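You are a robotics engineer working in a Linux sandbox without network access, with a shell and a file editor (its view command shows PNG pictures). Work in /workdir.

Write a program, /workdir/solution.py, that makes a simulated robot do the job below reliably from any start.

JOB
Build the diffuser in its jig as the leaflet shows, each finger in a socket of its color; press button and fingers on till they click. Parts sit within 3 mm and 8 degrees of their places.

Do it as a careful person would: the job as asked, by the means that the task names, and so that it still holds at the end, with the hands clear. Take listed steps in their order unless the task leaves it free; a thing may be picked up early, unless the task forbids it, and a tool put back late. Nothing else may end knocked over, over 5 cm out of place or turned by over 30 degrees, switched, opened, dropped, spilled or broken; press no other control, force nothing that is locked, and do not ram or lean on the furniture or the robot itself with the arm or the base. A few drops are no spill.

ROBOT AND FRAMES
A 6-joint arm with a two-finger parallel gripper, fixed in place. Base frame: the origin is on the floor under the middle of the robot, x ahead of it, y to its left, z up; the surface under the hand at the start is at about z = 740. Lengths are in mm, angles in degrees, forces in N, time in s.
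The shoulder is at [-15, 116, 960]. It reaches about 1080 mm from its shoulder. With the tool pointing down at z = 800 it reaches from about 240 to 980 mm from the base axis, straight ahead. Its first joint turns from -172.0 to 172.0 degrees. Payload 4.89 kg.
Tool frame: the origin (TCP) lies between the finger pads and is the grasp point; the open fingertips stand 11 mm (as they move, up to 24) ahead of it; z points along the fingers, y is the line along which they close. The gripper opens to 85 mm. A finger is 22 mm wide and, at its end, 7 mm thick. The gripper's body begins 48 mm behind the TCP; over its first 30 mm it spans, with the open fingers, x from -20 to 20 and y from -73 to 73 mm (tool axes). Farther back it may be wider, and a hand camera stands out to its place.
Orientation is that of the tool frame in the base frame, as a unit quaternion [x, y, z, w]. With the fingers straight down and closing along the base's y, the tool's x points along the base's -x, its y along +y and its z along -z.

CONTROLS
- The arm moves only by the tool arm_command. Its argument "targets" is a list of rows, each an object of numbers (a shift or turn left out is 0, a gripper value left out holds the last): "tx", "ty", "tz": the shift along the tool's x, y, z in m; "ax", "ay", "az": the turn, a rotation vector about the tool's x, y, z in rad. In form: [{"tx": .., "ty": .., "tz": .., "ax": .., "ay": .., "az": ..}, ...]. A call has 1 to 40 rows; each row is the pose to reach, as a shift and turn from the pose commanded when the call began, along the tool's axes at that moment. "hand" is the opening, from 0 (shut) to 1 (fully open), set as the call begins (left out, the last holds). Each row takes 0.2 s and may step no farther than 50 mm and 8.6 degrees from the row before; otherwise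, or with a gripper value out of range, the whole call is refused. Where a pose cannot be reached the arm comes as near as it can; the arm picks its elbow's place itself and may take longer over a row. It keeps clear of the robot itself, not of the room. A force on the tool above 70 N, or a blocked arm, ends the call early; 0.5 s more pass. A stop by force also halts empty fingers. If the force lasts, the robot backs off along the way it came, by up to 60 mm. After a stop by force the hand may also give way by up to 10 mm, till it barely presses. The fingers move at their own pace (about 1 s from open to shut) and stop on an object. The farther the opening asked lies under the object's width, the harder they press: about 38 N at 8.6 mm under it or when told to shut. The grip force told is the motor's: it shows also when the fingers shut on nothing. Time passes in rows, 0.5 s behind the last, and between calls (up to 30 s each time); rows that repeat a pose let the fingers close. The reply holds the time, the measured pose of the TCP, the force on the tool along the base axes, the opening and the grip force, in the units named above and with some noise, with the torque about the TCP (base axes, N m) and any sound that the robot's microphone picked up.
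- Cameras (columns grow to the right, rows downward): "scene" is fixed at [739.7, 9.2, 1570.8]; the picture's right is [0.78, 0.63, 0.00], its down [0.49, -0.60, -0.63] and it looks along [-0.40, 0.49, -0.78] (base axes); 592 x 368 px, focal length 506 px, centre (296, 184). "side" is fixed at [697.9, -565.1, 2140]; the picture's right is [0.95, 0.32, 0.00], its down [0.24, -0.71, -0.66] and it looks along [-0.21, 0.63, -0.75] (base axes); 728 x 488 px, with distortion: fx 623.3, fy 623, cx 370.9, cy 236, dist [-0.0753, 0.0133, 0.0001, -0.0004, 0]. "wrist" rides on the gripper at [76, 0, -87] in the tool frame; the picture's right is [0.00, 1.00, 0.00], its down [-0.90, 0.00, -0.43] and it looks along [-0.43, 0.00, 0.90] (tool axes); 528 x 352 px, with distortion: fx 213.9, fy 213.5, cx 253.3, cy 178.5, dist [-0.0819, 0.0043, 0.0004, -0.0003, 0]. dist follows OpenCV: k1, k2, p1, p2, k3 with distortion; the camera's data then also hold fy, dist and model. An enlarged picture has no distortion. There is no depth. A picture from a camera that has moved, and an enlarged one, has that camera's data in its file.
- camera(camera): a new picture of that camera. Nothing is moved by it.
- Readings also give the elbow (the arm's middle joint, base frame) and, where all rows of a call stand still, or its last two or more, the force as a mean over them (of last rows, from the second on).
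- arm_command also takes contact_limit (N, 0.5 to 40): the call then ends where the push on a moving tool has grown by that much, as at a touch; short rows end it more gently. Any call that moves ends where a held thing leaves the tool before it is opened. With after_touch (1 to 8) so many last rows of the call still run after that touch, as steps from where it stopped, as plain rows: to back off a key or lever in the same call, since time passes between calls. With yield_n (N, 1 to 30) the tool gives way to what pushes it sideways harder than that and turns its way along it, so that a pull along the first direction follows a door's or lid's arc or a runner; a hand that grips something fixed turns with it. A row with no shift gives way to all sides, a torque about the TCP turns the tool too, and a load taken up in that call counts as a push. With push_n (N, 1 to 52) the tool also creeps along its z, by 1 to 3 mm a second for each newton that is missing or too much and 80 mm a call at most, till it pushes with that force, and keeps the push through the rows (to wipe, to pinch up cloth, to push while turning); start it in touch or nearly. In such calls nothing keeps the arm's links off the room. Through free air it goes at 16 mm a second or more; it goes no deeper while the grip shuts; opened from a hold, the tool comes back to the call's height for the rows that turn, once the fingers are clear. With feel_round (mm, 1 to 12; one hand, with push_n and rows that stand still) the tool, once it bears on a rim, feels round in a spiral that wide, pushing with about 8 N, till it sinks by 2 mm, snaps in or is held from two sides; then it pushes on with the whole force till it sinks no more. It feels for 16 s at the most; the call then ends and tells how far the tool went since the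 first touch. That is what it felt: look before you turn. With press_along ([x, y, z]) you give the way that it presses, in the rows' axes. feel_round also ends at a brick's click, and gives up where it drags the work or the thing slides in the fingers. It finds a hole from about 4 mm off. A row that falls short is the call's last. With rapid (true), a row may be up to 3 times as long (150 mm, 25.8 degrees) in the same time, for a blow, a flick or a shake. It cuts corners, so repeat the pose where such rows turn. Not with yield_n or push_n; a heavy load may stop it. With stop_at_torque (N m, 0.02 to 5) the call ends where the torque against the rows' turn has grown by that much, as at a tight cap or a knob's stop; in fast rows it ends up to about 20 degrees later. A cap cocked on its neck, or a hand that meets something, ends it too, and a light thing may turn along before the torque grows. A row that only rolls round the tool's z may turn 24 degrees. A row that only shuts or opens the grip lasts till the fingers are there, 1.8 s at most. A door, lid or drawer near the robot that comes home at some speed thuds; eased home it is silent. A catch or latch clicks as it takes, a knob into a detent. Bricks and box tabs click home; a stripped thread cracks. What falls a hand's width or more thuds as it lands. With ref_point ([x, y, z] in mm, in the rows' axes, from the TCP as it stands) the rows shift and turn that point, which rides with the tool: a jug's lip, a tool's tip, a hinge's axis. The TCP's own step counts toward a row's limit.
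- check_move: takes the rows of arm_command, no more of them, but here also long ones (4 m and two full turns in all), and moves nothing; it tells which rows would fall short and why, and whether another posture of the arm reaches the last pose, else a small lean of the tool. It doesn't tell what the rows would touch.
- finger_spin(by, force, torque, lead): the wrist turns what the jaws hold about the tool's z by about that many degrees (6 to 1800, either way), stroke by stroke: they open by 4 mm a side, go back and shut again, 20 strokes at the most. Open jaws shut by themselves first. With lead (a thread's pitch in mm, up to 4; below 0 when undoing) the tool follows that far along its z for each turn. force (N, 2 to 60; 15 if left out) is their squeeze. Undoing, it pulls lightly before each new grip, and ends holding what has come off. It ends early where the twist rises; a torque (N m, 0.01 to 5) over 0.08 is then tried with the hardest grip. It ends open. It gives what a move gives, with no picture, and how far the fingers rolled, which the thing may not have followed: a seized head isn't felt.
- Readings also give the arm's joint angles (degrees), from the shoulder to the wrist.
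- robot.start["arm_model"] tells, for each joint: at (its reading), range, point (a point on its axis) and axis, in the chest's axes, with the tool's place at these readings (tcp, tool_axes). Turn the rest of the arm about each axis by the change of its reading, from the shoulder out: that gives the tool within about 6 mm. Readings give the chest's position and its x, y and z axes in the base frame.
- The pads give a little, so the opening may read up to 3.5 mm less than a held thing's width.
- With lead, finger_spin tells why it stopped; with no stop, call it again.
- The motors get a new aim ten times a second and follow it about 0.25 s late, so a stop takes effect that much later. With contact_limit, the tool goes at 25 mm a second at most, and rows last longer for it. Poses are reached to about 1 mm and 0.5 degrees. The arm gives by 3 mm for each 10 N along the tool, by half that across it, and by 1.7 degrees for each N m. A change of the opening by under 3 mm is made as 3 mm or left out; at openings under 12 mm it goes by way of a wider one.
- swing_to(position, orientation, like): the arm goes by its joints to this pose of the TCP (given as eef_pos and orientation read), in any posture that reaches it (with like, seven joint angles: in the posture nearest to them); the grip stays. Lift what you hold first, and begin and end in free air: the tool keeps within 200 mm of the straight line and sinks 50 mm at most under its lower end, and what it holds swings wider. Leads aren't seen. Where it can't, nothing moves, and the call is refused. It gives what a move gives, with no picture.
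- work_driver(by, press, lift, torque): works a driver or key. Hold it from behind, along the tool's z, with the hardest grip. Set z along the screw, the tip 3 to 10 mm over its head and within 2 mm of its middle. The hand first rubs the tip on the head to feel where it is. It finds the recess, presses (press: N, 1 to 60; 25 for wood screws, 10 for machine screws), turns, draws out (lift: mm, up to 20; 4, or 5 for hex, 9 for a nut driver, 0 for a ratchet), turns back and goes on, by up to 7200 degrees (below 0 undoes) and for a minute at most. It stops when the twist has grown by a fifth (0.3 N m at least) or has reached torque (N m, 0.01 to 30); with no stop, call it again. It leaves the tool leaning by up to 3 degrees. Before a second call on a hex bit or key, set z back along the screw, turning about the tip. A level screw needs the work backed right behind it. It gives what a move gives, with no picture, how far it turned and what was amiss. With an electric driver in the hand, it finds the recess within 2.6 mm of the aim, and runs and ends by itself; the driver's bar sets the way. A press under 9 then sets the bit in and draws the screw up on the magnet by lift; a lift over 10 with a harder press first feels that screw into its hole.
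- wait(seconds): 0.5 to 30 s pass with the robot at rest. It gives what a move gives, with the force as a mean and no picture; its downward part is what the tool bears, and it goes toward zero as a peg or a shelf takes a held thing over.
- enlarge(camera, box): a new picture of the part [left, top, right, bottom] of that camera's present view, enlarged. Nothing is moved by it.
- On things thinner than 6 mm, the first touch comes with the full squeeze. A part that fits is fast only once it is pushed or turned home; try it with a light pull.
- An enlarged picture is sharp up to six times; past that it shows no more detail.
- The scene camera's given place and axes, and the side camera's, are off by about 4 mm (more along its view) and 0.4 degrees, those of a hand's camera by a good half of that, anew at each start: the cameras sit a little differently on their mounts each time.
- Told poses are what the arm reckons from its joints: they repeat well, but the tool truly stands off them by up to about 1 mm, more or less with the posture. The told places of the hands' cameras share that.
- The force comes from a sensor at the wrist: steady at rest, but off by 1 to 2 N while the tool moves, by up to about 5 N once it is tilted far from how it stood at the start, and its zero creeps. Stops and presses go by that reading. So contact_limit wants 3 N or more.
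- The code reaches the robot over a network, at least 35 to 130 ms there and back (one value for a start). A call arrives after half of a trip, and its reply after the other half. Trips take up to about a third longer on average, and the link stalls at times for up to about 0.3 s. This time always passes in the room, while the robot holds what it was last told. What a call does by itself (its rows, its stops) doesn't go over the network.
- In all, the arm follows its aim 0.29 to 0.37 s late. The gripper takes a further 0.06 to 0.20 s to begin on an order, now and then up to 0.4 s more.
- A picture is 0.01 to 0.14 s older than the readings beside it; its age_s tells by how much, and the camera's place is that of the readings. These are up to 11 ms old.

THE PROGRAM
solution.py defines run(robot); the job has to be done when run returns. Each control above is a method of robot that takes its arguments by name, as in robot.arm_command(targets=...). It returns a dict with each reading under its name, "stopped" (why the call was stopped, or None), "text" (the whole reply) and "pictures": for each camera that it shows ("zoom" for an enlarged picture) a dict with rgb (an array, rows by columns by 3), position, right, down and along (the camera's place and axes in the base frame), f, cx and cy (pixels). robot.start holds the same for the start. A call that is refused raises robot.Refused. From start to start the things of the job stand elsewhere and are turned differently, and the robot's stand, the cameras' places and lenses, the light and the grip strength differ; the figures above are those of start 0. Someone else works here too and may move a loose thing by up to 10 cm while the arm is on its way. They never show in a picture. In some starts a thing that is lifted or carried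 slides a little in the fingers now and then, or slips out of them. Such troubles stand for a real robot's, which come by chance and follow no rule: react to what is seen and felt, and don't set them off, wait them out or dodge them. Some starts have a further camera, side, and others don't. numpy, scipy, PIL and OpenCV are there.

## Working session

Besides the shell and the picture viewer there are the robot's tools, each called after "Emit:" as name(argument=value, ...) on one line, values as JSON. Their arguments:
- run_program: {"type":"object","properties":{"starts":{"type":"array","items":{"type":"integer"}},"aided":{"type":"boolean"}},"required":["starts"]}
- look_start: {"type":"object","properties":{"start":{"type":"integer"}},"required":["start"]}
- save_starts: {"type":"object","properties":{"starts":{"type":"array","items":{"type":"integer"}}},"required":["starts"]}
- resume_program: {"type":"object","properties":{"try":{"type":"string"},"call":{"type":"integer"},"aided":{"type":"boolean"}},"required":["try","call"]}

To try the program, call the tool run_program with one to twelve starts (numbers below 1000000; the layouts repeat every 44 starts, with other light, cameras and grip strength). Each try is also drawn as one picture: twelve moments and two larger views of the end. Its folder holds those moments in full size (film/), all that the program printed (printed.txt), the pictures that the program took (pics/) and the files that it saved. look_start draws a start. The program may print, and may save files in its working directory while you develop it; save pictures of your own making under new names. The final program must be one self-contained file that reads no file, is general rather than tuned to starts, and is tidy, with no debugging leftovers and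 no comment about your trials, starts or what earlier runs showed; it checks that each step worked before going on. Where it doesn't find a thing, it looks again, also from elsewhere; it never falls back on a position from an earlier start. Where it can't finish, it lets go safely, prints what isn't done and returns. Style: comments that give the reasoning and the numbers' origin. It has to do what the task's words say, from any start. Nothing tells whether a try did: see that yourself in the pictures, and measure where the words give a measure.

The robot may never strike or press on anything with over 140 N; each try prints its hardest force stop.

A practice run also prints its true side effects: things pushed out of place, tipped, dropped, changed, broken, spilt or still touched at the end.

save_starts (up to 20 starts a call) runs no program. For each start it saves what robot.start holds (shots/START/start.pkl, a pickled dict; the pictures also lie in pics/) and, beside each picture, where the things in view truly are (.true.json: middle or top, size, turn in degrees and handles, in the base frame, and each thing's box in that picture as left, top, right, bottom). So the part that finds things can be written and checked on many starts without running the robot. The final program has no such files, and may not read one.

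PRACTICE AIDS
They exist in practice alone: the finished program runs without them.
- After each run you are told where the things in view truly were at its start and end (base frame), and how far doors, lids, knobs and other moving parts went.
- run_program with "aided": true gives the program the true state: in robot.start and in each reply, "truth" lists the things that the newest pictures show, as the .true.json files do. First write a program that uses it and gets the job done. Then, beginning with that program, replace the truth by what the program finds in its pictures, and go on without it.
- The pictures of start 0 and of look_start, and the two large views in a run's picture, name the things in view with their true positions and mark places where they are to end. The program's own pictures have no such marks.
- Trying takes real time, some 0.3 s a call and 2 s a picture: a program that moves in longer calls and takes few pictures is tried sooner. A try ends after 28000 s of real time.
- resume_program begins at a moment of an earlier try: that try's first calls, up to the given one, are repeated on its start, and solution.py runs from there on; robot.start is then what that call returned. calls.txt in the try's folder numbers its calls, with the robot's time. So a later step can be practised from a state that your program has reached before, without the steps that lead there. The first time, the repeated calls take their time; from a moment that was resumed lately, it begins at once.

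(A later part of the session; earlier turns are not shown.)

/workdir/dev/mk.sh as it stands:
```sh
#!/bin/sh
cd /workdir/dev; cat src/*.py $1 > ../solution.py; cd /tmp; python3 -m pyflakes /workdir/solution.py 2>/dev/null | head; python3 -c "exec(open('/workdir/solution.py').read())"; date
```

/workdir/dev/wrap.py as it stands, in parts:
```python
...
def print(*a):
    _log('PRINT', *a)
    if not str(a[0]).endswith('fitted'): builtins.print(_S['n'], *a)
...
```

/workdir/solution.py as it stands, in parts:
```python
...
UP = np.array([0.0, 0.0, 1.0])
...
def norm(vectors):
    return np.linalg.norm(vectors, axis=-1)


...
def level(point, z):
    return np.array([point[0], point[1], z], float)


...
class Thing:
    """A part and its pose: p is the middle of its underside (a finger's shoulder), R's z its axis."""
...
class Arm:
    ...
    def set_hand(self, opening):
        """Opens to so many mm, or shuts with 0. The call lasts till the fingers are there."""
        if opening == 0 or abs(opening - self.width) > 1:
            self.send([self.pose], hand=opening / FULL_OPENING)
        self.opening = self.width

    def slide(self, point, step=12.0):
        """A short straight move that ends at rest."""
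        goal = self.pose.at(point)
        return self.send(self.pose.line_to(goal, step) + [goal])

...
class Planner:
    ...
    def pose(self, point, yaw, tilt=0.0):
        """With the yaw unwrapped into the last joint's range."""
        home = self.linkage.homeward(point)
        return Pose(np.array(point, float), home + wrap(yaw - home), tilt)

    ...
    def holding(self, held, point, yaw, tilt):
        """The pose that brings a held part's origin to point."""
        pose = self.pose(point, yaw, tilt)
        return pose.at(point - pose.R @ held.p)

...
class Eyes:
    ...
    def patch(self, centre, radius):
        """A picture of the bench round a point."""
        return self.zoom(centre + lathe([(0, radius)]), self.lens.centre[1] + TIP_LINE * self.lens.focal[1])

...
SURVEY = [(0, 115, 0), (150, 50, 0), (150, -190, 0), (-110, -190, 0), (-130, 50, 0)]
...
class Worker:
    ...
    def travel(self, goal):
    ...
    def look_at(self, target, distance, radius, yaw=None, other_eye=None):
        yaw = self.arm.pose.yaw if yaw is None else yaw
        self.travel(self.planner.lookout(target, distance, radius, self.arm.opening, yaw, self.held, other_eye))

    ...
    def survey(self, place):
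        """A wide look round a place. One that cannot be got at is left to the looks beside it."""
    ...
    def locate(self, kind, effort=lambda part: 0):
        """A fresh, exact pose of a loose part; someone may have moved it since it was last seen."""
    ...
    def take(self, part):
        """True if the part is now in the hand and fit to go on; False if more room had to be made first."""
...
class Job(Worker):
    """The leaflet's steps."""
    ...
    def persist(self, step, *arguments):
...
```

Emit:
run_program(starts=[2039,2027,2050,2008,2022,2018,2005,2033])

```text
start 2039: the program ran to its end; ended at 662 s after 397 calls; force stops 0; side effects: none; picture: runs/046_start2039/film.png
truly, at the start (base frame, mm): air baffle middle [429.0, 729.0, 752.0], turned 51.0 degrees; face plate middle [284.0, 752.0, 751.0], turned -145.0 degrees; center button middle [269.0, 598.0, 749.0], turned 106.0 degrees; long finger middle [542.0, 616.0, 747.0], turned -16.0 degrees; long finger middle [558.0, 568.0, 747.0], turned -167.0 degrees; long finger middle [196.0, 561.0, 747.0], turned 92.0 degrees; short finger middle [553.0, 481.0, 747.0], turned 2.0 degrees; short finger middle [342.0, 388.0, 747.0], turned 106.0 degrees; short finger middle [251.0, 524.0, 747.0], turned 51.0 degrees; red gift box middle [570.0, 101.0, 741.0], turned 45.0 degrees; red gift box front wall middle [638.0, 34.0, 741.0], turned to -0.0 degrees (shut 90.0, open 0.0); red gift box right side middle [655.0, 186.0, 741.0], turned to -0.0 degrees (shut 90.0, open 0.0); red gift box wall top middle [660.0, 11.0, 741.0], turned to -0.0 degrees (shut 90.0, open 0.0); red gift box right front ear middle [721.0, 121.0, 741.0], turned to -0.0 degrees (shut 90.0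, open 0.0); red gift box back wall middle [503.0, 169.0, 741.0], turned to -0.0 degrees (shut 90.0, open 0.0); red gift box inner wall middle [683.0, -11.0, 741.0], turned to -0.0 degrees (shut 90.0, open 0.0)
truly, at the end (base frame, mm): air baffle middle [386.0, 626.0, 809.0], turned 51.0 degrees; face plate middle [386.0, 625.0, 830.0], turned -165.0 degrees; center button middle [386.0, 626.0, 850.0], turned 114.0 degrees; long finger middle [376.0, 664.0, 842.0], turned 156.0 degrees; long finger middle [357.0, 597.0, 842.0], turned -60.0 degrees; long finger middle [424.0, 615.0, 842.0], turned -153.0 degrees; short finger middle [414.0, 653.0, 836.0], turned -174.0 degrees; short finger middle [396.0, 586.0, 836.0], turned -13.0 degrees; short finger middle [347.0, 636.0, 836.0], turned 14.0 degrees; diffuser bowl middle [386.0, 625.0, 796.0], turned -44.0 degrees; red gift box lid flap middle [379.0, 293.0, 741.0], turned to -0.0 degrees (shut 90.0, open 0.0); lamp lens middle [108.0, 722.0, 753.0], turned -45.0 degrees; medium roller middle [159.0, 773.0, 771.0], turned -45.0 degrees; red gift box lid middle [439.0, 232.0, 741.0], turned to -0.0 degrees (shut 90.0, open 0.0); red gift box right lid wing middle [514.0, 311.0, 741.0], turned to 0.0 degrees (shut 90.0, open 0.0); red gift box left lid wing middle [361.0, 158.0, 741.0], turned to 0.0 degrees (shut 90.0, open 0.0)
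truly, parts that move: red gift box front wall turns from 90 (shut) to 0 (open) degrees: -0 at the start, -0 to -0 on the way, -0 at the end; red gift box right side turns from 90 (shut) to 0 (open) degrees: -0 at the start, -0 to -0 on the way, -0 at the end; red gift box wall top turns from 90 (shut) to 0 (open) degrees: -0 at the start, -0 to -0 on the way, -0 at the end; red gift box right front ear turns from 90 (shut) to 0 (open) degrees: -0 at the start, -0 to -0 on the way, -0 at the end; red gift box back wall turns from 90 (shut) to 0 (open) degrees: -0 at the start, -0 to -0 on the way, -0 at the end; red gift box inner wall turns from 90 (shut) to 0 (open) degrees: -0 at the start, -0 to -0 on the way, -0 at the end; red gift box right lid wing turns from 90 (shut) to 0 (open) degrees: 0 at the start, 0 to 0 on the way, 0 at the end; red gift box lid flap turns from 90 (shut) to 0 (open) degrees: -0 at the start, -0 to -0 on the way, -0 at the end

start 2027: the program ran to its end; ended at 664 s after 412 calls; force stops 0; side effects: none; picture: runs/046_start2027/film.png
truly, at the start (base frame, mm): air baffle middle [216.0, 449.0, 752.0], turned -164.0 degrees; face plate middle [358.0, 697.0, 751.0], turned -139.0 degrees; center button middle [317.0, 474.0, 749.0], turned 8.0 degrees; long finger middle [540.0, 330.0, 747.0], turned 176.0 degrees; long finger middle [394.0, 470.0, 747.0], turned 150.0 degrees; long finger middle [412.0, 362.0, 747.0], turned -175.0 degrees; short finger middle [480.0, 354.0, 747.0], turned -42.0 degrees; short finger middle [326.0, 602.0, 747.0], turned -46.0 degrees; short finger middle [323.0, 549.0, 747.0], turned 108.0 degrees; lamp lens middle [179.0, 652.0, 753.0], turned -45.0 degrees; medium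 roller middle [229.0, 703.0, 771.0], turned -45.0 degrees; heat dial middle [135.0, 695.0, 748.0], turned -5.0 degrees; small roller middle [186.0, 746.0, 771.0], turned -45.0 degrees; small roller middle [91.0, 739.0, 771.0], turned -45.0 degrees; large roller middle [280.0, 753.0, 771.0], turned -45.0 degrees; medium roller middle [142.0, 790.0, 771.0], turned -45.0 degrees
truly, at the end (base frame, mm): air baffle middle [456.0, 555.0, 809.0], turned -178.0 degrees; face plate middle [456.0, 555.0, 830.0], turned -164.0 degrees; center button middle [456.0, 555.0, 850.0], turned 3.0 degrees; long finger middle [428.0, 526.0, 842.0], turned -74.0 degrees; long finger middle [445.0, 593.0, 842.0], turned 68.0 degrees; long finger middle [495.0, 546.0, 842.0], turned -31.0 degrees; short finger middle [417.0, 564.0, 836.0], turned 153.0 degrees; short finger middle [483.0, 584.0, 836.0], turned 83.0 degrees; short finger middle [467.0, 517.0, 836.0], turned 4.0 degrees; diffuser bowl middle [456.0, 555.0, 796.0], turned -42.0 degrees; red gift box lid flap middle [450.0, 222.0, 741.0], turned to -0.0 degrees (shut 90.0, open 0.0); lamp lens middle [179.0, 652.0, 753.0], turned -45.0 degrees; medium roller middle [229.0, 703.0, 771.0], turned -45.0 degrees; red gift box lid middle [510.0, 162.0, 741.0], turned to -0.0 degrees (shut 90.0, open 0.0); red gift box right lid wing middle [584.0, 240.0, 741.0], turned to 0.0 degrees (shut 90.0, open 0.0); heat dial middle [135.0, 695.0, 748.0], turned -5.0 degrees
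truly, parts that move: red gift box right lid wing turns from 90 (shut) to 0 (open) degrees: 0 at the start, 0 to 0 on the way, 0 at the end; red gift box lid flap turns from 90 (shut) to 0 (open) degrees: -0 at the start, -0 to -0 on the way, -0 at the end; red gift box lid turns from 90 (shut) to 0 (open) degrees: -0 at the start, -0 to -0 on the way, -0 at the end; red gift box right back ear turns from 90 (shut) to 0 (open) degrees: 0 at the start, 0 to 0 on the way, 0 at the end; red gift box back wall turns from 90 (shut) to 0 (open) degrees: -0 at the start, -0 to -0 on the way, -0 at the end; red gift box left lid wing turns from 90 (shut) to 0 (open) degrees: 0 at the start, 0 to 0 on the way, 0 at the end

start 2050: the program ran to its end; ended at 739 s after 424 calls; force stops 0; side effects: none; picture: runs/046_start2050/film.png
truly, at the start (base frame, mm): air baffle middle [231.0, 556.0, 752.0], turned -140.0 degrees; face plate middle [350.0, 727.0, 751.0], turned -45.0 degrees; center button middle [337.0, 406.0, 749.0], turned -16.0 degrees; long finger middle [639.0, 421.0, 747.0], turned -156.0 degrees; long finger middle [394.0, 428.0, 747.0], turned -104.0 degrees; long finger middle [548.0, 419.0, 747.0], turned -97.0 degrees; short finger middle [559.0, 565.0, 747.0], turned 151.0 degrees; short finger middle [248.0, 676.0, 747.0], turned 66.0 degrees; short finger middle [334.0, 345.0, 747.0], turned -13.0 degrees; red gift box lid flap middle [414.0, 257.0, 741.0], turned to -0.0 degrees (shut 90.0, open 0.0); red gift box lid middle [475.0, 197.0, 741.0], turned to -0.0 degrees (shut 90.0, open 0.0); diffuser bowl middle [421.0, 590.0, 796.0], turned -45.0 degrees; red gift box right lid wing middle [549.0, 276.0, 741.0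], turned to 0.0 degrees (shut 90.0, open 0.0); red gift box left lid wing middle [396.0, 123.0, 741.0], turned to 0.0 degrees (shut 90.0, open 0.0); red gift box back wall middle [538.0, 133.0, 741.0], turned to -0.0 degrees (shut 90.0, open 0.0); folding brush middle [660.0, 306.0, 750.0], turned -42.0 degrees
truly, at the end (base frame, mm): air baffle middle [421.0, 590.0, 809.0], turned -152.0 degrees; face plate middle [420.0, 590.0, 830.0], turned -44.0 degrees; center button middle [421.0, 590.0, 850.0], turned -12.0 degrees; long finger middle [459.0, 580.0, 842.0], turned 39.0 degrees; long finger middle [410.0, 629.0, 842.0], turned -155.0 degrees; long finger middle [392.0, 562.0, 842.0], turned 57.0 degrees; short finger middle [382.0, 600.0, 836.0], turned -50.0 degrees; short finger middle [448.0, 619.0, 836.0], turned 74.0 degrees; short finger middle [431.0, 552.0, 836.0], turned -124.0 degrees; diffuser bowl middle [421.0, 590.0, 796.0], turned -44.0 degrees; red gift box lid flap middle [414.0, 257.0, 741.0], turned to -0.0 degrees (shut 90.0, open 0.0); lamp lens middle [143.0, 687.0, 753.0], turned -45.0 degrees; medium roller middle [194.0, 738.0, 771.0], turned -45.0 degrees; red gift box lid middle [475.0, 197.0, 741.0], turned to -0.0 degrees (shut 90.0, open 0.0); red gift box right lid wing middle [549.0, 276.0, 741.0], turned to 0.0 degrees (shut 90.0, open 0.0); red gift box left lid wing middle [396.0, 123.0, 741.0], turned to 0.0 degrees (shut 90.0, open 0.0)
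truly, parts that move: red gift box lid flap turns from 90 (shut) to 0 (open) degrees: -0 at the start, -0 to -0 on the way, -0 at the end; red gift box lid turns from 90 (shut) to 0 (open) degrees: -0 at the start, -0 to -0 on the way, -0 at the end; red gift box right lid wing turns from 90 (shut) to 0 (open) degrees: 0 at the start, 0 to 0 on the way, 0 at the end; red gift box left lid wing turns from 90 (shut) to 0 (open) degrees: 0 at the start, 0 to 0 on the way, 0 at the end; red gift box back wall turns from 90 (shut) to 0 (open) degrees: -0 at the start, -0 to -0 on the way, -0 at the end; red gift box right back ear turns from 90 (shut) to 0 (open) degrees: 0 at the start, 0 to 0 on the way, 0 at the end; red gift box right side turns from 90 (shut) to 0 (open) degrees: -0 at the start, -0 to -0 on the way, -0 at the end

start 2008: the program ran to its end; ended at 625 s after 402 calls; force stops 0; side effects: none; picture: runs/046_start2008/film.png
truly, at the start (base frame, mm): air baffle middle [187.0, 488.0, 752.0], turned -153.0 degrees; face plate middle [253.0, 719.0, 751.0], turned -55.0 degrees; center button middle [282.0, 464.0, 749.0], turned -118.0 degrees; long finger middle [216.0, 608.0, 747.0], turned 119.0 degrees; long finger middle [501.0, 400.0, 747.0], turned -46.0 degrees; long finger middle [541.0, 445.0, 747.0], turned -133.0 degrees; short finger middle [449.0, 555.0, 747.0], turned -176.0 degrees; short finger middle [132.0, 518.0, 747.0], turned -108.0 degrees; short finger middle [378.0, 701.0, 747.0], turned -162.0 degrees; red gift box right lid wing middle [478.0, 276.0, 741.0], turned to 0.0 degrees (shut 90.0, open 0.0); folding brush middle [589.0, 306.0, 750.0], turned -42.0 degrees; diffuser bowl middle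 [350.0, 590.0, 796.0], turned -45.0 degrees; red gift box right back ear middle [554.0, 216.0, 741.0], turned to 0.0 degrees (shut 90.0, open 0.0); red gift box lid flap middle [344.0, 257.0, 741.0], turned to -0.0 degrees (shut 90.0, open 0.0); red gift box lid middle [404.0, 197.0, 741.0], turned to -0.0 degrees (shut 90.0, open 0.0); red gift box back wall middle [468.0, 133.0, 741.0], turned to -0.0 degrees (shut 90.0, open 0.0)
truly, at the end (base frame, mm): air baffle middle [350.0, 590.0, 809.0], turned -163.0 degrees; face plate middle [350.0, 590.0, 830.0], turned -45.0 degrees; center button middle [350.0, 590.0, 850.0], turned -118.0 degrees; long finger middle [340.0, 628.0, 842.0], turned 119.0 degrees; long finger middle [322.0, 561.0, 842.0], turned 61.0 degrees; long finger middle [389.0, 579.0, 842.0], turned 1.0 degrees; short finger middle [311.0, 600.0, 836.0], turned -40.0 degrees; short finger middle [360.0, 551.0, 836.0], turned 115.0 degrees; short finger middle [378.0, 618.0, 836.0], turned 10.0 degrees; diffuser bowl middle [350.0, 590.0, 796.0], turned -44.0 degrees; red gift box lid flap middle [344.0, 257.0, 741.0], turned to -0.0 degrees (shut 90.0, open 0.0); lamp lens middle [72.0, 687.0, 753.0], turned -45.0 degrees; medium roller middle [123.0, 738.0, 771.0], turned -45.0 degrees; red gift box lid middle [404.0, 197.0, 741.0], turned to -0.0 degrees (shut 90.0, open 0.0); red gift box right lid wing middle [478.0, 276.0, 741.0], turned to 0.0 degrees (shut 90.0, open 0.0); red gift box left lid wing middle [326.0, 123.0, 741.0], turned to 0.0 degrees (shut 90.0, open 0.0)
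truly, parts that move: red gift box right lid wing turns from 90 (shut) to 0 (open) degrees: 0 at the start, 0 to 0 on the way, 0 at the end; red gift box right back ear turns from 90 (shut) to 0 (open) degrees: 0 at the start, 0 to 0 on the way, 0 at the end; red gift box lid flap turns from 90 (shut) to 0 (open) degrees: -0 at the start, -0 to -0 on the way, -0 at the end; red gift box lid turns from 90 (shut) to 0 (open) degrees: -0 at the start, -0 to -0 on the way, -0 at the end; red gift box back wall turns from 90 (shut) to 0 (open) degrees: -0 at the start, -0 to -0 on the way, -0 at the end; red gift box left lid wing turns from 90 (shut) to 0 (open) degrees: 0 at the start, 0 to 0 on the way, 0 at the end; red gift box right side turns from 90 (shut) to 0 (open) degrees: -0 at the start, -0 to -0 on the way, -0 at the end
238 trying again: the short finger slipped out of the hand
373 trying again: the short finger slipped out of the hand

start 2022: the program ran to its end; ended at 563 s after 359 calls; force stops 0; side effects: none; picture: runs/046_start2022/film.png
truly, at the start (base frame, mm): air baffle middle [311.0, 620.0, 752.0], turned 146.0 degrees; face plate middle [370.0, 766.0, 751.0], turned -41.0 degrees; center button middle [305.0, 449.0, 749.0], turned 180.0 degrees; long finger middle [347.0, 381.0, 747.0], turned -144.0 degrees; long finger middle [405.0, 488.0, 747.0], turned -85.0 degrees; long finger middle [309.0, 528.0, 747.0], turned -121.0 degrees; short finger middle [623.0, 488.0, 747.0], turned -173.0 degrees; short finger middle [463.0, 370.0, 747.0], turned 134.0 degrees; short finger middle [615.0, 552.0, 747.0], turned -103.0 degrees; red gift box back wall middle [574.0, 169.0, 741.0], turned to -0.0 degrees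 (shut 90.0, open 0.0); red gift box middle [641.0, 101.0, 741.0], turned 45.0 degrees; red gift box left back ear middle [491.0, 82.0, 741.0], turned to 0.0 degrees (shut 90.0, open 0.0); red gift box left side middle [556.0, 16.0, 741.0], turned to -0.0 degrees (shut 90.0, open 0.0); red gift box lid middle [510.0, 232.0, 741.0], turned to -0.0 degrees (shut 90.0, open 0.0); red gift box left lid wing middle [432.0, 158.0, 741.0], turned to 0.0 degrees (shut 90.0, open 0.0); red gift box right back ear middle [661.0, 252.0, 741.0], turned to 0.0 degrees (shut 90.0, open 0.0)
truly, at the end (base frame, mm): air baffle middle [456.0, 626.0, 809.0], turned 132.0 degrees; face plate middle [457.0, 626.0, 830.0], turned -46.0 degrees; center button middle [457.0, 626.0, 850.0], turned 178.0 degrees; long finger middle [428.0, 598.0, 842.0], turned 92.0 degrees; long finger middle [447.0, 665.0, 842.0], turned 86.0 degrees; long finger middle [495.0, 615.0, 842.0], turned 15.0 degrees; short finger middle [418.0, 637.0, 836.0], turned -32.0 degrees; short finger middle [486.0, 654.0, 836.0], turned -36.0 degrees; short finger middle [467.0, 588.0, 836.0], turned 146.0 degrees; diffuser bowl middle [457.0, 626.0, 796.0], turned -44.0 degrees; red gift box lid flap middle [450.0, 293.0, 741.0], turned to -0.0 degrees (shut 90.0, open 0.0); lamp lens middle [179.0, 722.0, 753.0], turned -45.0 degrees; medium roller middle [229.0, 773.0, 771.0], turned -45.0 degrees; red gift box lid middle [510.0, 232.0, 741.0], turned to -0.0 degrees (shut 90.0, open 0.0); red gift box right lid wing middle [584.0, 311.0, 741.0], turned to 0.0 degrees (shut 90.0, open 0.0); red gift box left lid wing middle [432.0, 158.0, 741.0], turned to 0.0 degrees (shut 90.0, open 0.0)
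truly, parts that move: red gift box back wall turns from 90 (shut) to 0 (open) degrees: -0 at the start, -0 to -0 on the way, -0 at the end; red gift box left back ear turns from 90 (shut) to 0 (open) degrees: 0 at the start, 0 to 0 on the way, 0 at the end; red gift box left side turns from 90 (shut) to 0 (open) degrees: -0 at the start, -0 to -0 on the way, -0 at the end; red gift box lid turns from 90 (shut) to 0 (open) degrees: -0 at the start, -0 to -0 on the way, -0 at the end; red gift box left lid wing turns from 90 (shut) to 0 (open) degrees: 0 at the start, 0 to 0 on the way, 0 at the end; red gift box right back ear turns from 90 (shut) to 0 (open) degrees: 0 at the start, 0 to 0 on the way, 0 at the end; red gift box right lid wing turns from 90 (shut) to 0 (open) degrees: 0 at the start, 0 to 0 on the way, 0 at the end; red gift box lid flap turns from 90 (shut) to 0 (open) degrees: -0 at the start, -0 to -0 on the way, -0 at the end
36 trying again: the air baffle is no longer where it was

start 2018: the program ran to its end; ended at 651 s after 380 calls; force stops 0; side effects: none; picture: runs/046_start2018/film.png
truly, at the start (base frame, mm): air baffle middle [559.0, -230.0, 752.0], turned -31.0 degrees; face plate middle [824.0, -31.0, 751.0], turned -93.0 degrees; center button middle [606.0, -151.0, 749.0], turned -167.0 degrees; long finger middle [671.0, -414.0, 747.0], turned 25.0 degrees; long finger middle [726.0, -414.0, 747.0], turned 4.0 degrees; long finger middle [661.0, -113.0, 747.0], turned 115.0 degrees; short finger middle [859.0, -159.0, 747.0], turned 103.0 degrees; short finger middle [635.0, -361.0, 747.0], turned -107.0 degrees; short finger middle [820.0, -372.0, 747.0], turned 170.0 degrees; diffuser bowl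 middle [765.0, -180.0, 796.0], turned -90.0 degrees; red gift box lid flap middle [525.0, -411.0, 741.0], turned to -0.0 degrees (shut 90.0, open 0.0)
truly, at the end (base frame, mm): air baffle middle [765.0, -179.0, 809.0], turned -21.0 degrees; face plate middle [765.0, -180.0, 830.0], turned -91.0 degrees; center button middle [765.0, -180.0, 850.0], turned -166.0 degrees; long finger middle [785.0, -145.0, 842.0], turned 108.0 degrees; long finger middle [725.0, -179.0, 842.0], turned -60.0 degrees; long finger middle [785.0, -215.0, 842.0], turned -91.0 degrees; short finger middle [805.0, -180.0, 836.0], turned -28.0 degrees; short finger middle [745.0, -145.0, 836.0], turned -171.0 degrees; short finger middle [745.0, -214.0, 836.0], turned -100.0 degrees; diffuser bowl middle [765.0, -180.0, 796.0], turned -90.0 degrees; red gift box lid flap middle [525.0, -411.0, 741.0], turned to -0.0 degrees (shut 90.0, open 0.0); lamp lens middle [637.0, 85.0, 753.0], turned -90.0 degrees; medium roller middle [709.0, 85.0, 771.0], turned -90.0 degrees; red gift box lid middle [525.0, -496.0, 741.0], turned to -0.0 degrees (shut 90.0, open 0.0); red gift box right lid wing middle [633.0, -493.0, 741.0], turned to 0.0 degrees (shut 90.0, open 0.0); red gift box left lid wing middle [417.0, -493.0, 741.0], turned to 0.0 degrees (shut 90.0, open 0.0)
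truly, parts that move: red gift box lid flap turns from 90 (shut) to 0 (open) degrees: -0 at the start, -0 to -0 on the way, -0 at the end; red gift box right lid wing turns from 90 (shut) to 0 (open) degrees: 0 at the start, 0 to 0 on the way, 0 at the end; red gift box right back ear turns from 90 (shut) to 0 (open) degrees: 0 at the start, 0 to 0 on the way, 0 at the end; red gift box lid turns from 90 (shut) to 0 (open) degrees: -0 at the start, -0 to -0 on the way, -0 at the end; red gift box back wall turns from 90 (shut) to 0 (open) degrees: -0 at the start, -0 to -0 on the way, -0 at the end; red gift box left lid wing turns from 90 (shut) to 0 (open) degrees: 0 at the start, 0 to 0 on the way, 0 at the end; red gift box right side turns from 90 (shut) to 0 (open) degrees: -0 at the start, -0 to -0 on the way, -0 at the end
61 trying again: the face plate slipped out of the hand

start 2005: the program ran to its end; ended at 682 s after 384 calls; force stops 0; side effects: none; picture: runs/046_start2005/film.png
truly, at the start (base frame, mm): air baffle middle [324.0, 600.0, 752.0], turned 118.0 degrees; face plate middle [350.0, 744.0, 751.0], turned -56.0 degrees; center button middle [413.0, 540.0, 749.0], turned 56.0 degrees; long finger middle [203.0, 614.0, 747.0], turned -124.0 degrees; long finger middle [320.0, 486.0, 747.0], turned -65.0 degrees; long finger middle [565.0, 439.0, 747.0], turned 77.0 degrees; short finger middle [387.0, 362.0, 747.0], turned 47.0 degrees; short finger middle [259.0, 475.0, 747.0], turned 139.0 degrees; short finger middle [537.0, 418.0, 747.0], turned 26.0 degrees; red gift box lid flap middle [450.0, 293.0, 741.0], turned to -0.0 degrees (shut 90.0, open 0.0); red gift box lid middle [510.0, 232.0, 741.0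], turned to -0.0 degrees (shut 90.0, open 0.0); red gift box left lid wing middle [432.0, 158.0, 741.0], turned to 0.0 degrees (shut 90.0, open 0.0); red gift box right lid wing middle [584.0, 311.0, 741.0], turned to 0.0 degrees (shut 90.0, open 0.0); red gift box back wall middle [574.0, 169.0, 741.0], turned to -0.0 degrees (shut 90.0, open 0.0); red gift box left back ear middle [491.0, 82.0, 741.0], turned to 0.0 degrees (shut 90.0, open 0.0); red gift box right back ear middle [661.0, 252.0, 741.0], turned to 0.0 degrees (shut 90.0, open 0.0)
truly, at the end (base frame, mm): air baffle middle [456.0, 627.0, 809.0], turned 117.0 degrees; face plate middle [456.0, 626.0, 830.0], turned -43.0 degrees; center button middle [456.0, 626.0, 850.0], turned 59.0 degrees; long finger middle [428.0, 597.0, 842.0], turned 133.0 degrees; long finger middle [495.0, 617.0, 842.0], turned 23.0 degrees; long finger middle [444.0, 664.0, 842.0], turned -149.0 degrees; short finger middle [483.0, 655.0, 836.0], turned 94.0 degrees; short finger middle [467.0, 588.0, 836.0], turned 28.0 degrees; short finger middle [417.0, 635.0, 836.0], turned 173.0 degrees; diffuser bowl middle [456.0, 626.0, 796.0], turned -42.0 degrees; red gift box lid flap middle [450.0, 293.0, 741.0], turned to -0.0 degrees (shut 90.0, open 0.0); lamp lens middle [179.0, 722.0, 753.0], turned -45.0 degrees; medium roller middle [229.0, 773.0, 771.0], turned -45.0 degrees; red gift box lid middle [510.0, 232.0, 741.0], turned to -0.0 degrees (shut 90.0, open 0.0); red gift box right lid wing middle [584.0, 311.0, 741.0], turned to 0.0 degrees (shut 90.0, open 0.0); heat dial middle [135.0, 766.0, 748.0], turned -5.0 degrees
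truly, parts that move: red gift box lid flap turns from 90 (shut) to 0 (open) degrees: -0 at the start, -0 to -0 on the way, -0 at the end; red gift box lid turns from 90 (shut) to 0 (open) degrees: -0 at the start, -0 to -0 on the way, -0 at the end; red gift box left lid wing turns from 90 (shut) to 0 (open) degrees: 0 at the start, 0 to 0 on the way, 0 at the end; red gift box right lid wing turns from 90 (shut) to 0 (open) degrees: 0 at the start, 0 to 0 on the way, 0 at the end; red gift box back wall turns from 90 (shut) to 0 (open) degrees: -0 at the start, -0 to -0 on the way, -0 at the end; red gift box left back ear turns from 90 (shut) to 0 (open) degrees: 0 at the start, 0 to 0 on the way, 0 at the end; red gift box right back ear turns from 90 (shut) to 0 (open) degrees: 0 at the start, 0 to 0 on the way, 0 at the end

start 2033: the program ran to its end; ended at 602 s after 359 calls; force stops 0; side effects: none; picture: runs/046_start2033/film.png
truly, at the start (base frame, mm): air baffle middle [351.0, 568.0, 752.0], turned 158.0 degrees; face plate middle [332.0, 795.0, 751.0], turned -35.0 degrees; center button middle [680.0, 600.0, 749.0], turned 124.0 degrees; long finger middle [612.0, 483.0, 747.0], turned -58.0 degrees; long finger middle [260.0, 658.0, 747.0], turned -157.0 degrees; long finger middle [386.0, 423.0, 747.0], turned 8.0 degrees; short finger middle [411.0, 493.0, 747.0], turned 4.0 degrees; short finger middle [582.0, 650.0, 747.0], turned 58.0 degrees; short finger middle [589.0, 705.0, 747.0], turned 141.0 degrees; lamp lens middle [179.0, 793.0, 753.0], turned -45.0 degrees
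truly, at the end (base frame, mm): air baffle middle [456.0, 696.0, 809.0], turned 158.0 degrees; face plate middle [456.0, 696.0, 830.0], turned -46.0 degrees; center button middle [457.0, 696.0, 850.0], turned 140.0 degrees; long finger middle [446.0, 735.0, 842.0], turned -96.0 degrees; long finger middle [495.0, 685.0, 842.0], turned 28.0 degrees; long finger middle [428.0, 668.0, 842.0], turned -158.0 degrees; short finger middle [466.0, 657.0, 836.0], turned -114.0 degrees; short finger middle [418.0, 707.0, 836.0], turned -130.0 degrees; short finger middle [485.0, 724.0, 836.0], turned 14.0 degrees; diffuser bowl middle [457.0, 696.0, 796.0], turned -46.0 degrees; red gift box lid flap middle [450.0, 363.0, 741.0], turned to -0.0 degrees (shut 90.0, open 0.0); lamp lens middle [179.0, 793.0, 753.0], turned -45.0 degrees; medium roller middle [229.0, 844.0, 771.0], turned -45.0 degrees; red gift box lid middle [510.0, 303.0, 741.0], turned to -0.0 degrees (shut 90.0, open 0.0); red gift box right lid wing middle [584.0, 382.0, 741.0], turned to 0.0 degrees (shut 90.0, open 0.0); red gift box left lid wing middle [432.0, 229.0, 741.0], turned to 0.0 degrees (shut 90.0, open 0.0)
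truly, parts that move: red gift box right lid wing turns from 90 (shut) to 0 (open) degrees: 0 at the start, 0 to 0 on the way, 0 at the end; red gift box lid flap turns from 90 (shut) to 0 (open) degrees: -0 at the start, -0 to -0 on the way, -0 at the end; red gift box right back ear turns from 90 (shut) to 0 (open) degrees: 0 at the start, 0 to 0 on the way, 0 at the end; red gift box lid turns from 90 (shut) to 0 (open) degrees: -0 at the start, -0 to -0 on the way, -0 at the end; red gift box back wall turns from 90 (shut) to 0 (open) degrees: -0 at the start, -0 to -0 on the way, -0 at the end; red gift box left lid wing turns from 90 (shut) to 0 (open) degrees: 0 at the start, 0 to 0 on the way, 0 at the end; red gift box right side turns from 90 (shut) to 0 (open) degrees: -0 at the start, -0 to -0 on the way, -0 at the end
313 trying again: the short finger is no longer where it was
```

```bash
cd /workdir/dev; ./mk.sh; cp ../solution.py final_c.py; cp -r src src_v5; cat > drop3.py <<'E'


# ---- development only: lets the plate fall at a set distance from the post and photographs it
def _build(self):
    self.persist(self.find_station); self.persist(self.find_leaflet)
    for place in self.bench.station.place(np.array(SURVEY)): self.survey(place)
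    self.persist(self.look_into_bowl)
    self.persist(self.fit_on_post, 'baffle')
    def grab():
        part = self.locate('plate'); assert self.take(part)
    self.persist(grab)
    t = [x for x in self.robot.start.get('truth', [])]
    k = int(open('/tmp/drop_k').read()) if False else int(np.asarray(self.robot.start['pictures']['wrist']['rgb']).sum()) % 997
    off = 6 + 104 * k / 997
    way = level(self.arm.p - self.bench.bowl.p, 0); way /= norm(way)
    goal = self.planner.holding(self.held, self.bench.bowl.p + off * way + 137 * UP, self.arm.pose.yaw, 0)
    self.travel(goal); w = self.arm.opening
    self.arm.set_hand(w + 8); self.held = None; self.arm.slide(self.arm.pose.p + 80 * UP, 40)
    c = self.bench.bowl.p + (off + 15) * way + 50 * UP
    self.look_at(c, 330, 20); v = self.eyes.patch(c, 200)
    x = [x for x in _S['truth'] if x['name'] == 'face plate']
    if x: c = np.array(x[0]['centre']); builtins.print('RESULT off', round(off), 'r', round(norm((c - self.bench.bowl.p)[:2])), 'h', c[2] - 740, 'tilt', x[0]['tilt'])
    self.bench.loose.append(Thing('bowl', level(c, 760), np.eye(3)))
    self.look_at(c, 260, 20); v = self.eyes.patch(c, 100)
    self.look_at(c, 260, 20, other_eye=v.p); v = self.eyes.patch(c, 100)
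Job.build = _build
E
cat wrap.py drop3.py > w8.py; ./mk.sh w8.py
```

```text
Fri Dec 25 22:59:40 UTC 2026
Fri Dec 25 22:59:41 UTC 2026
```

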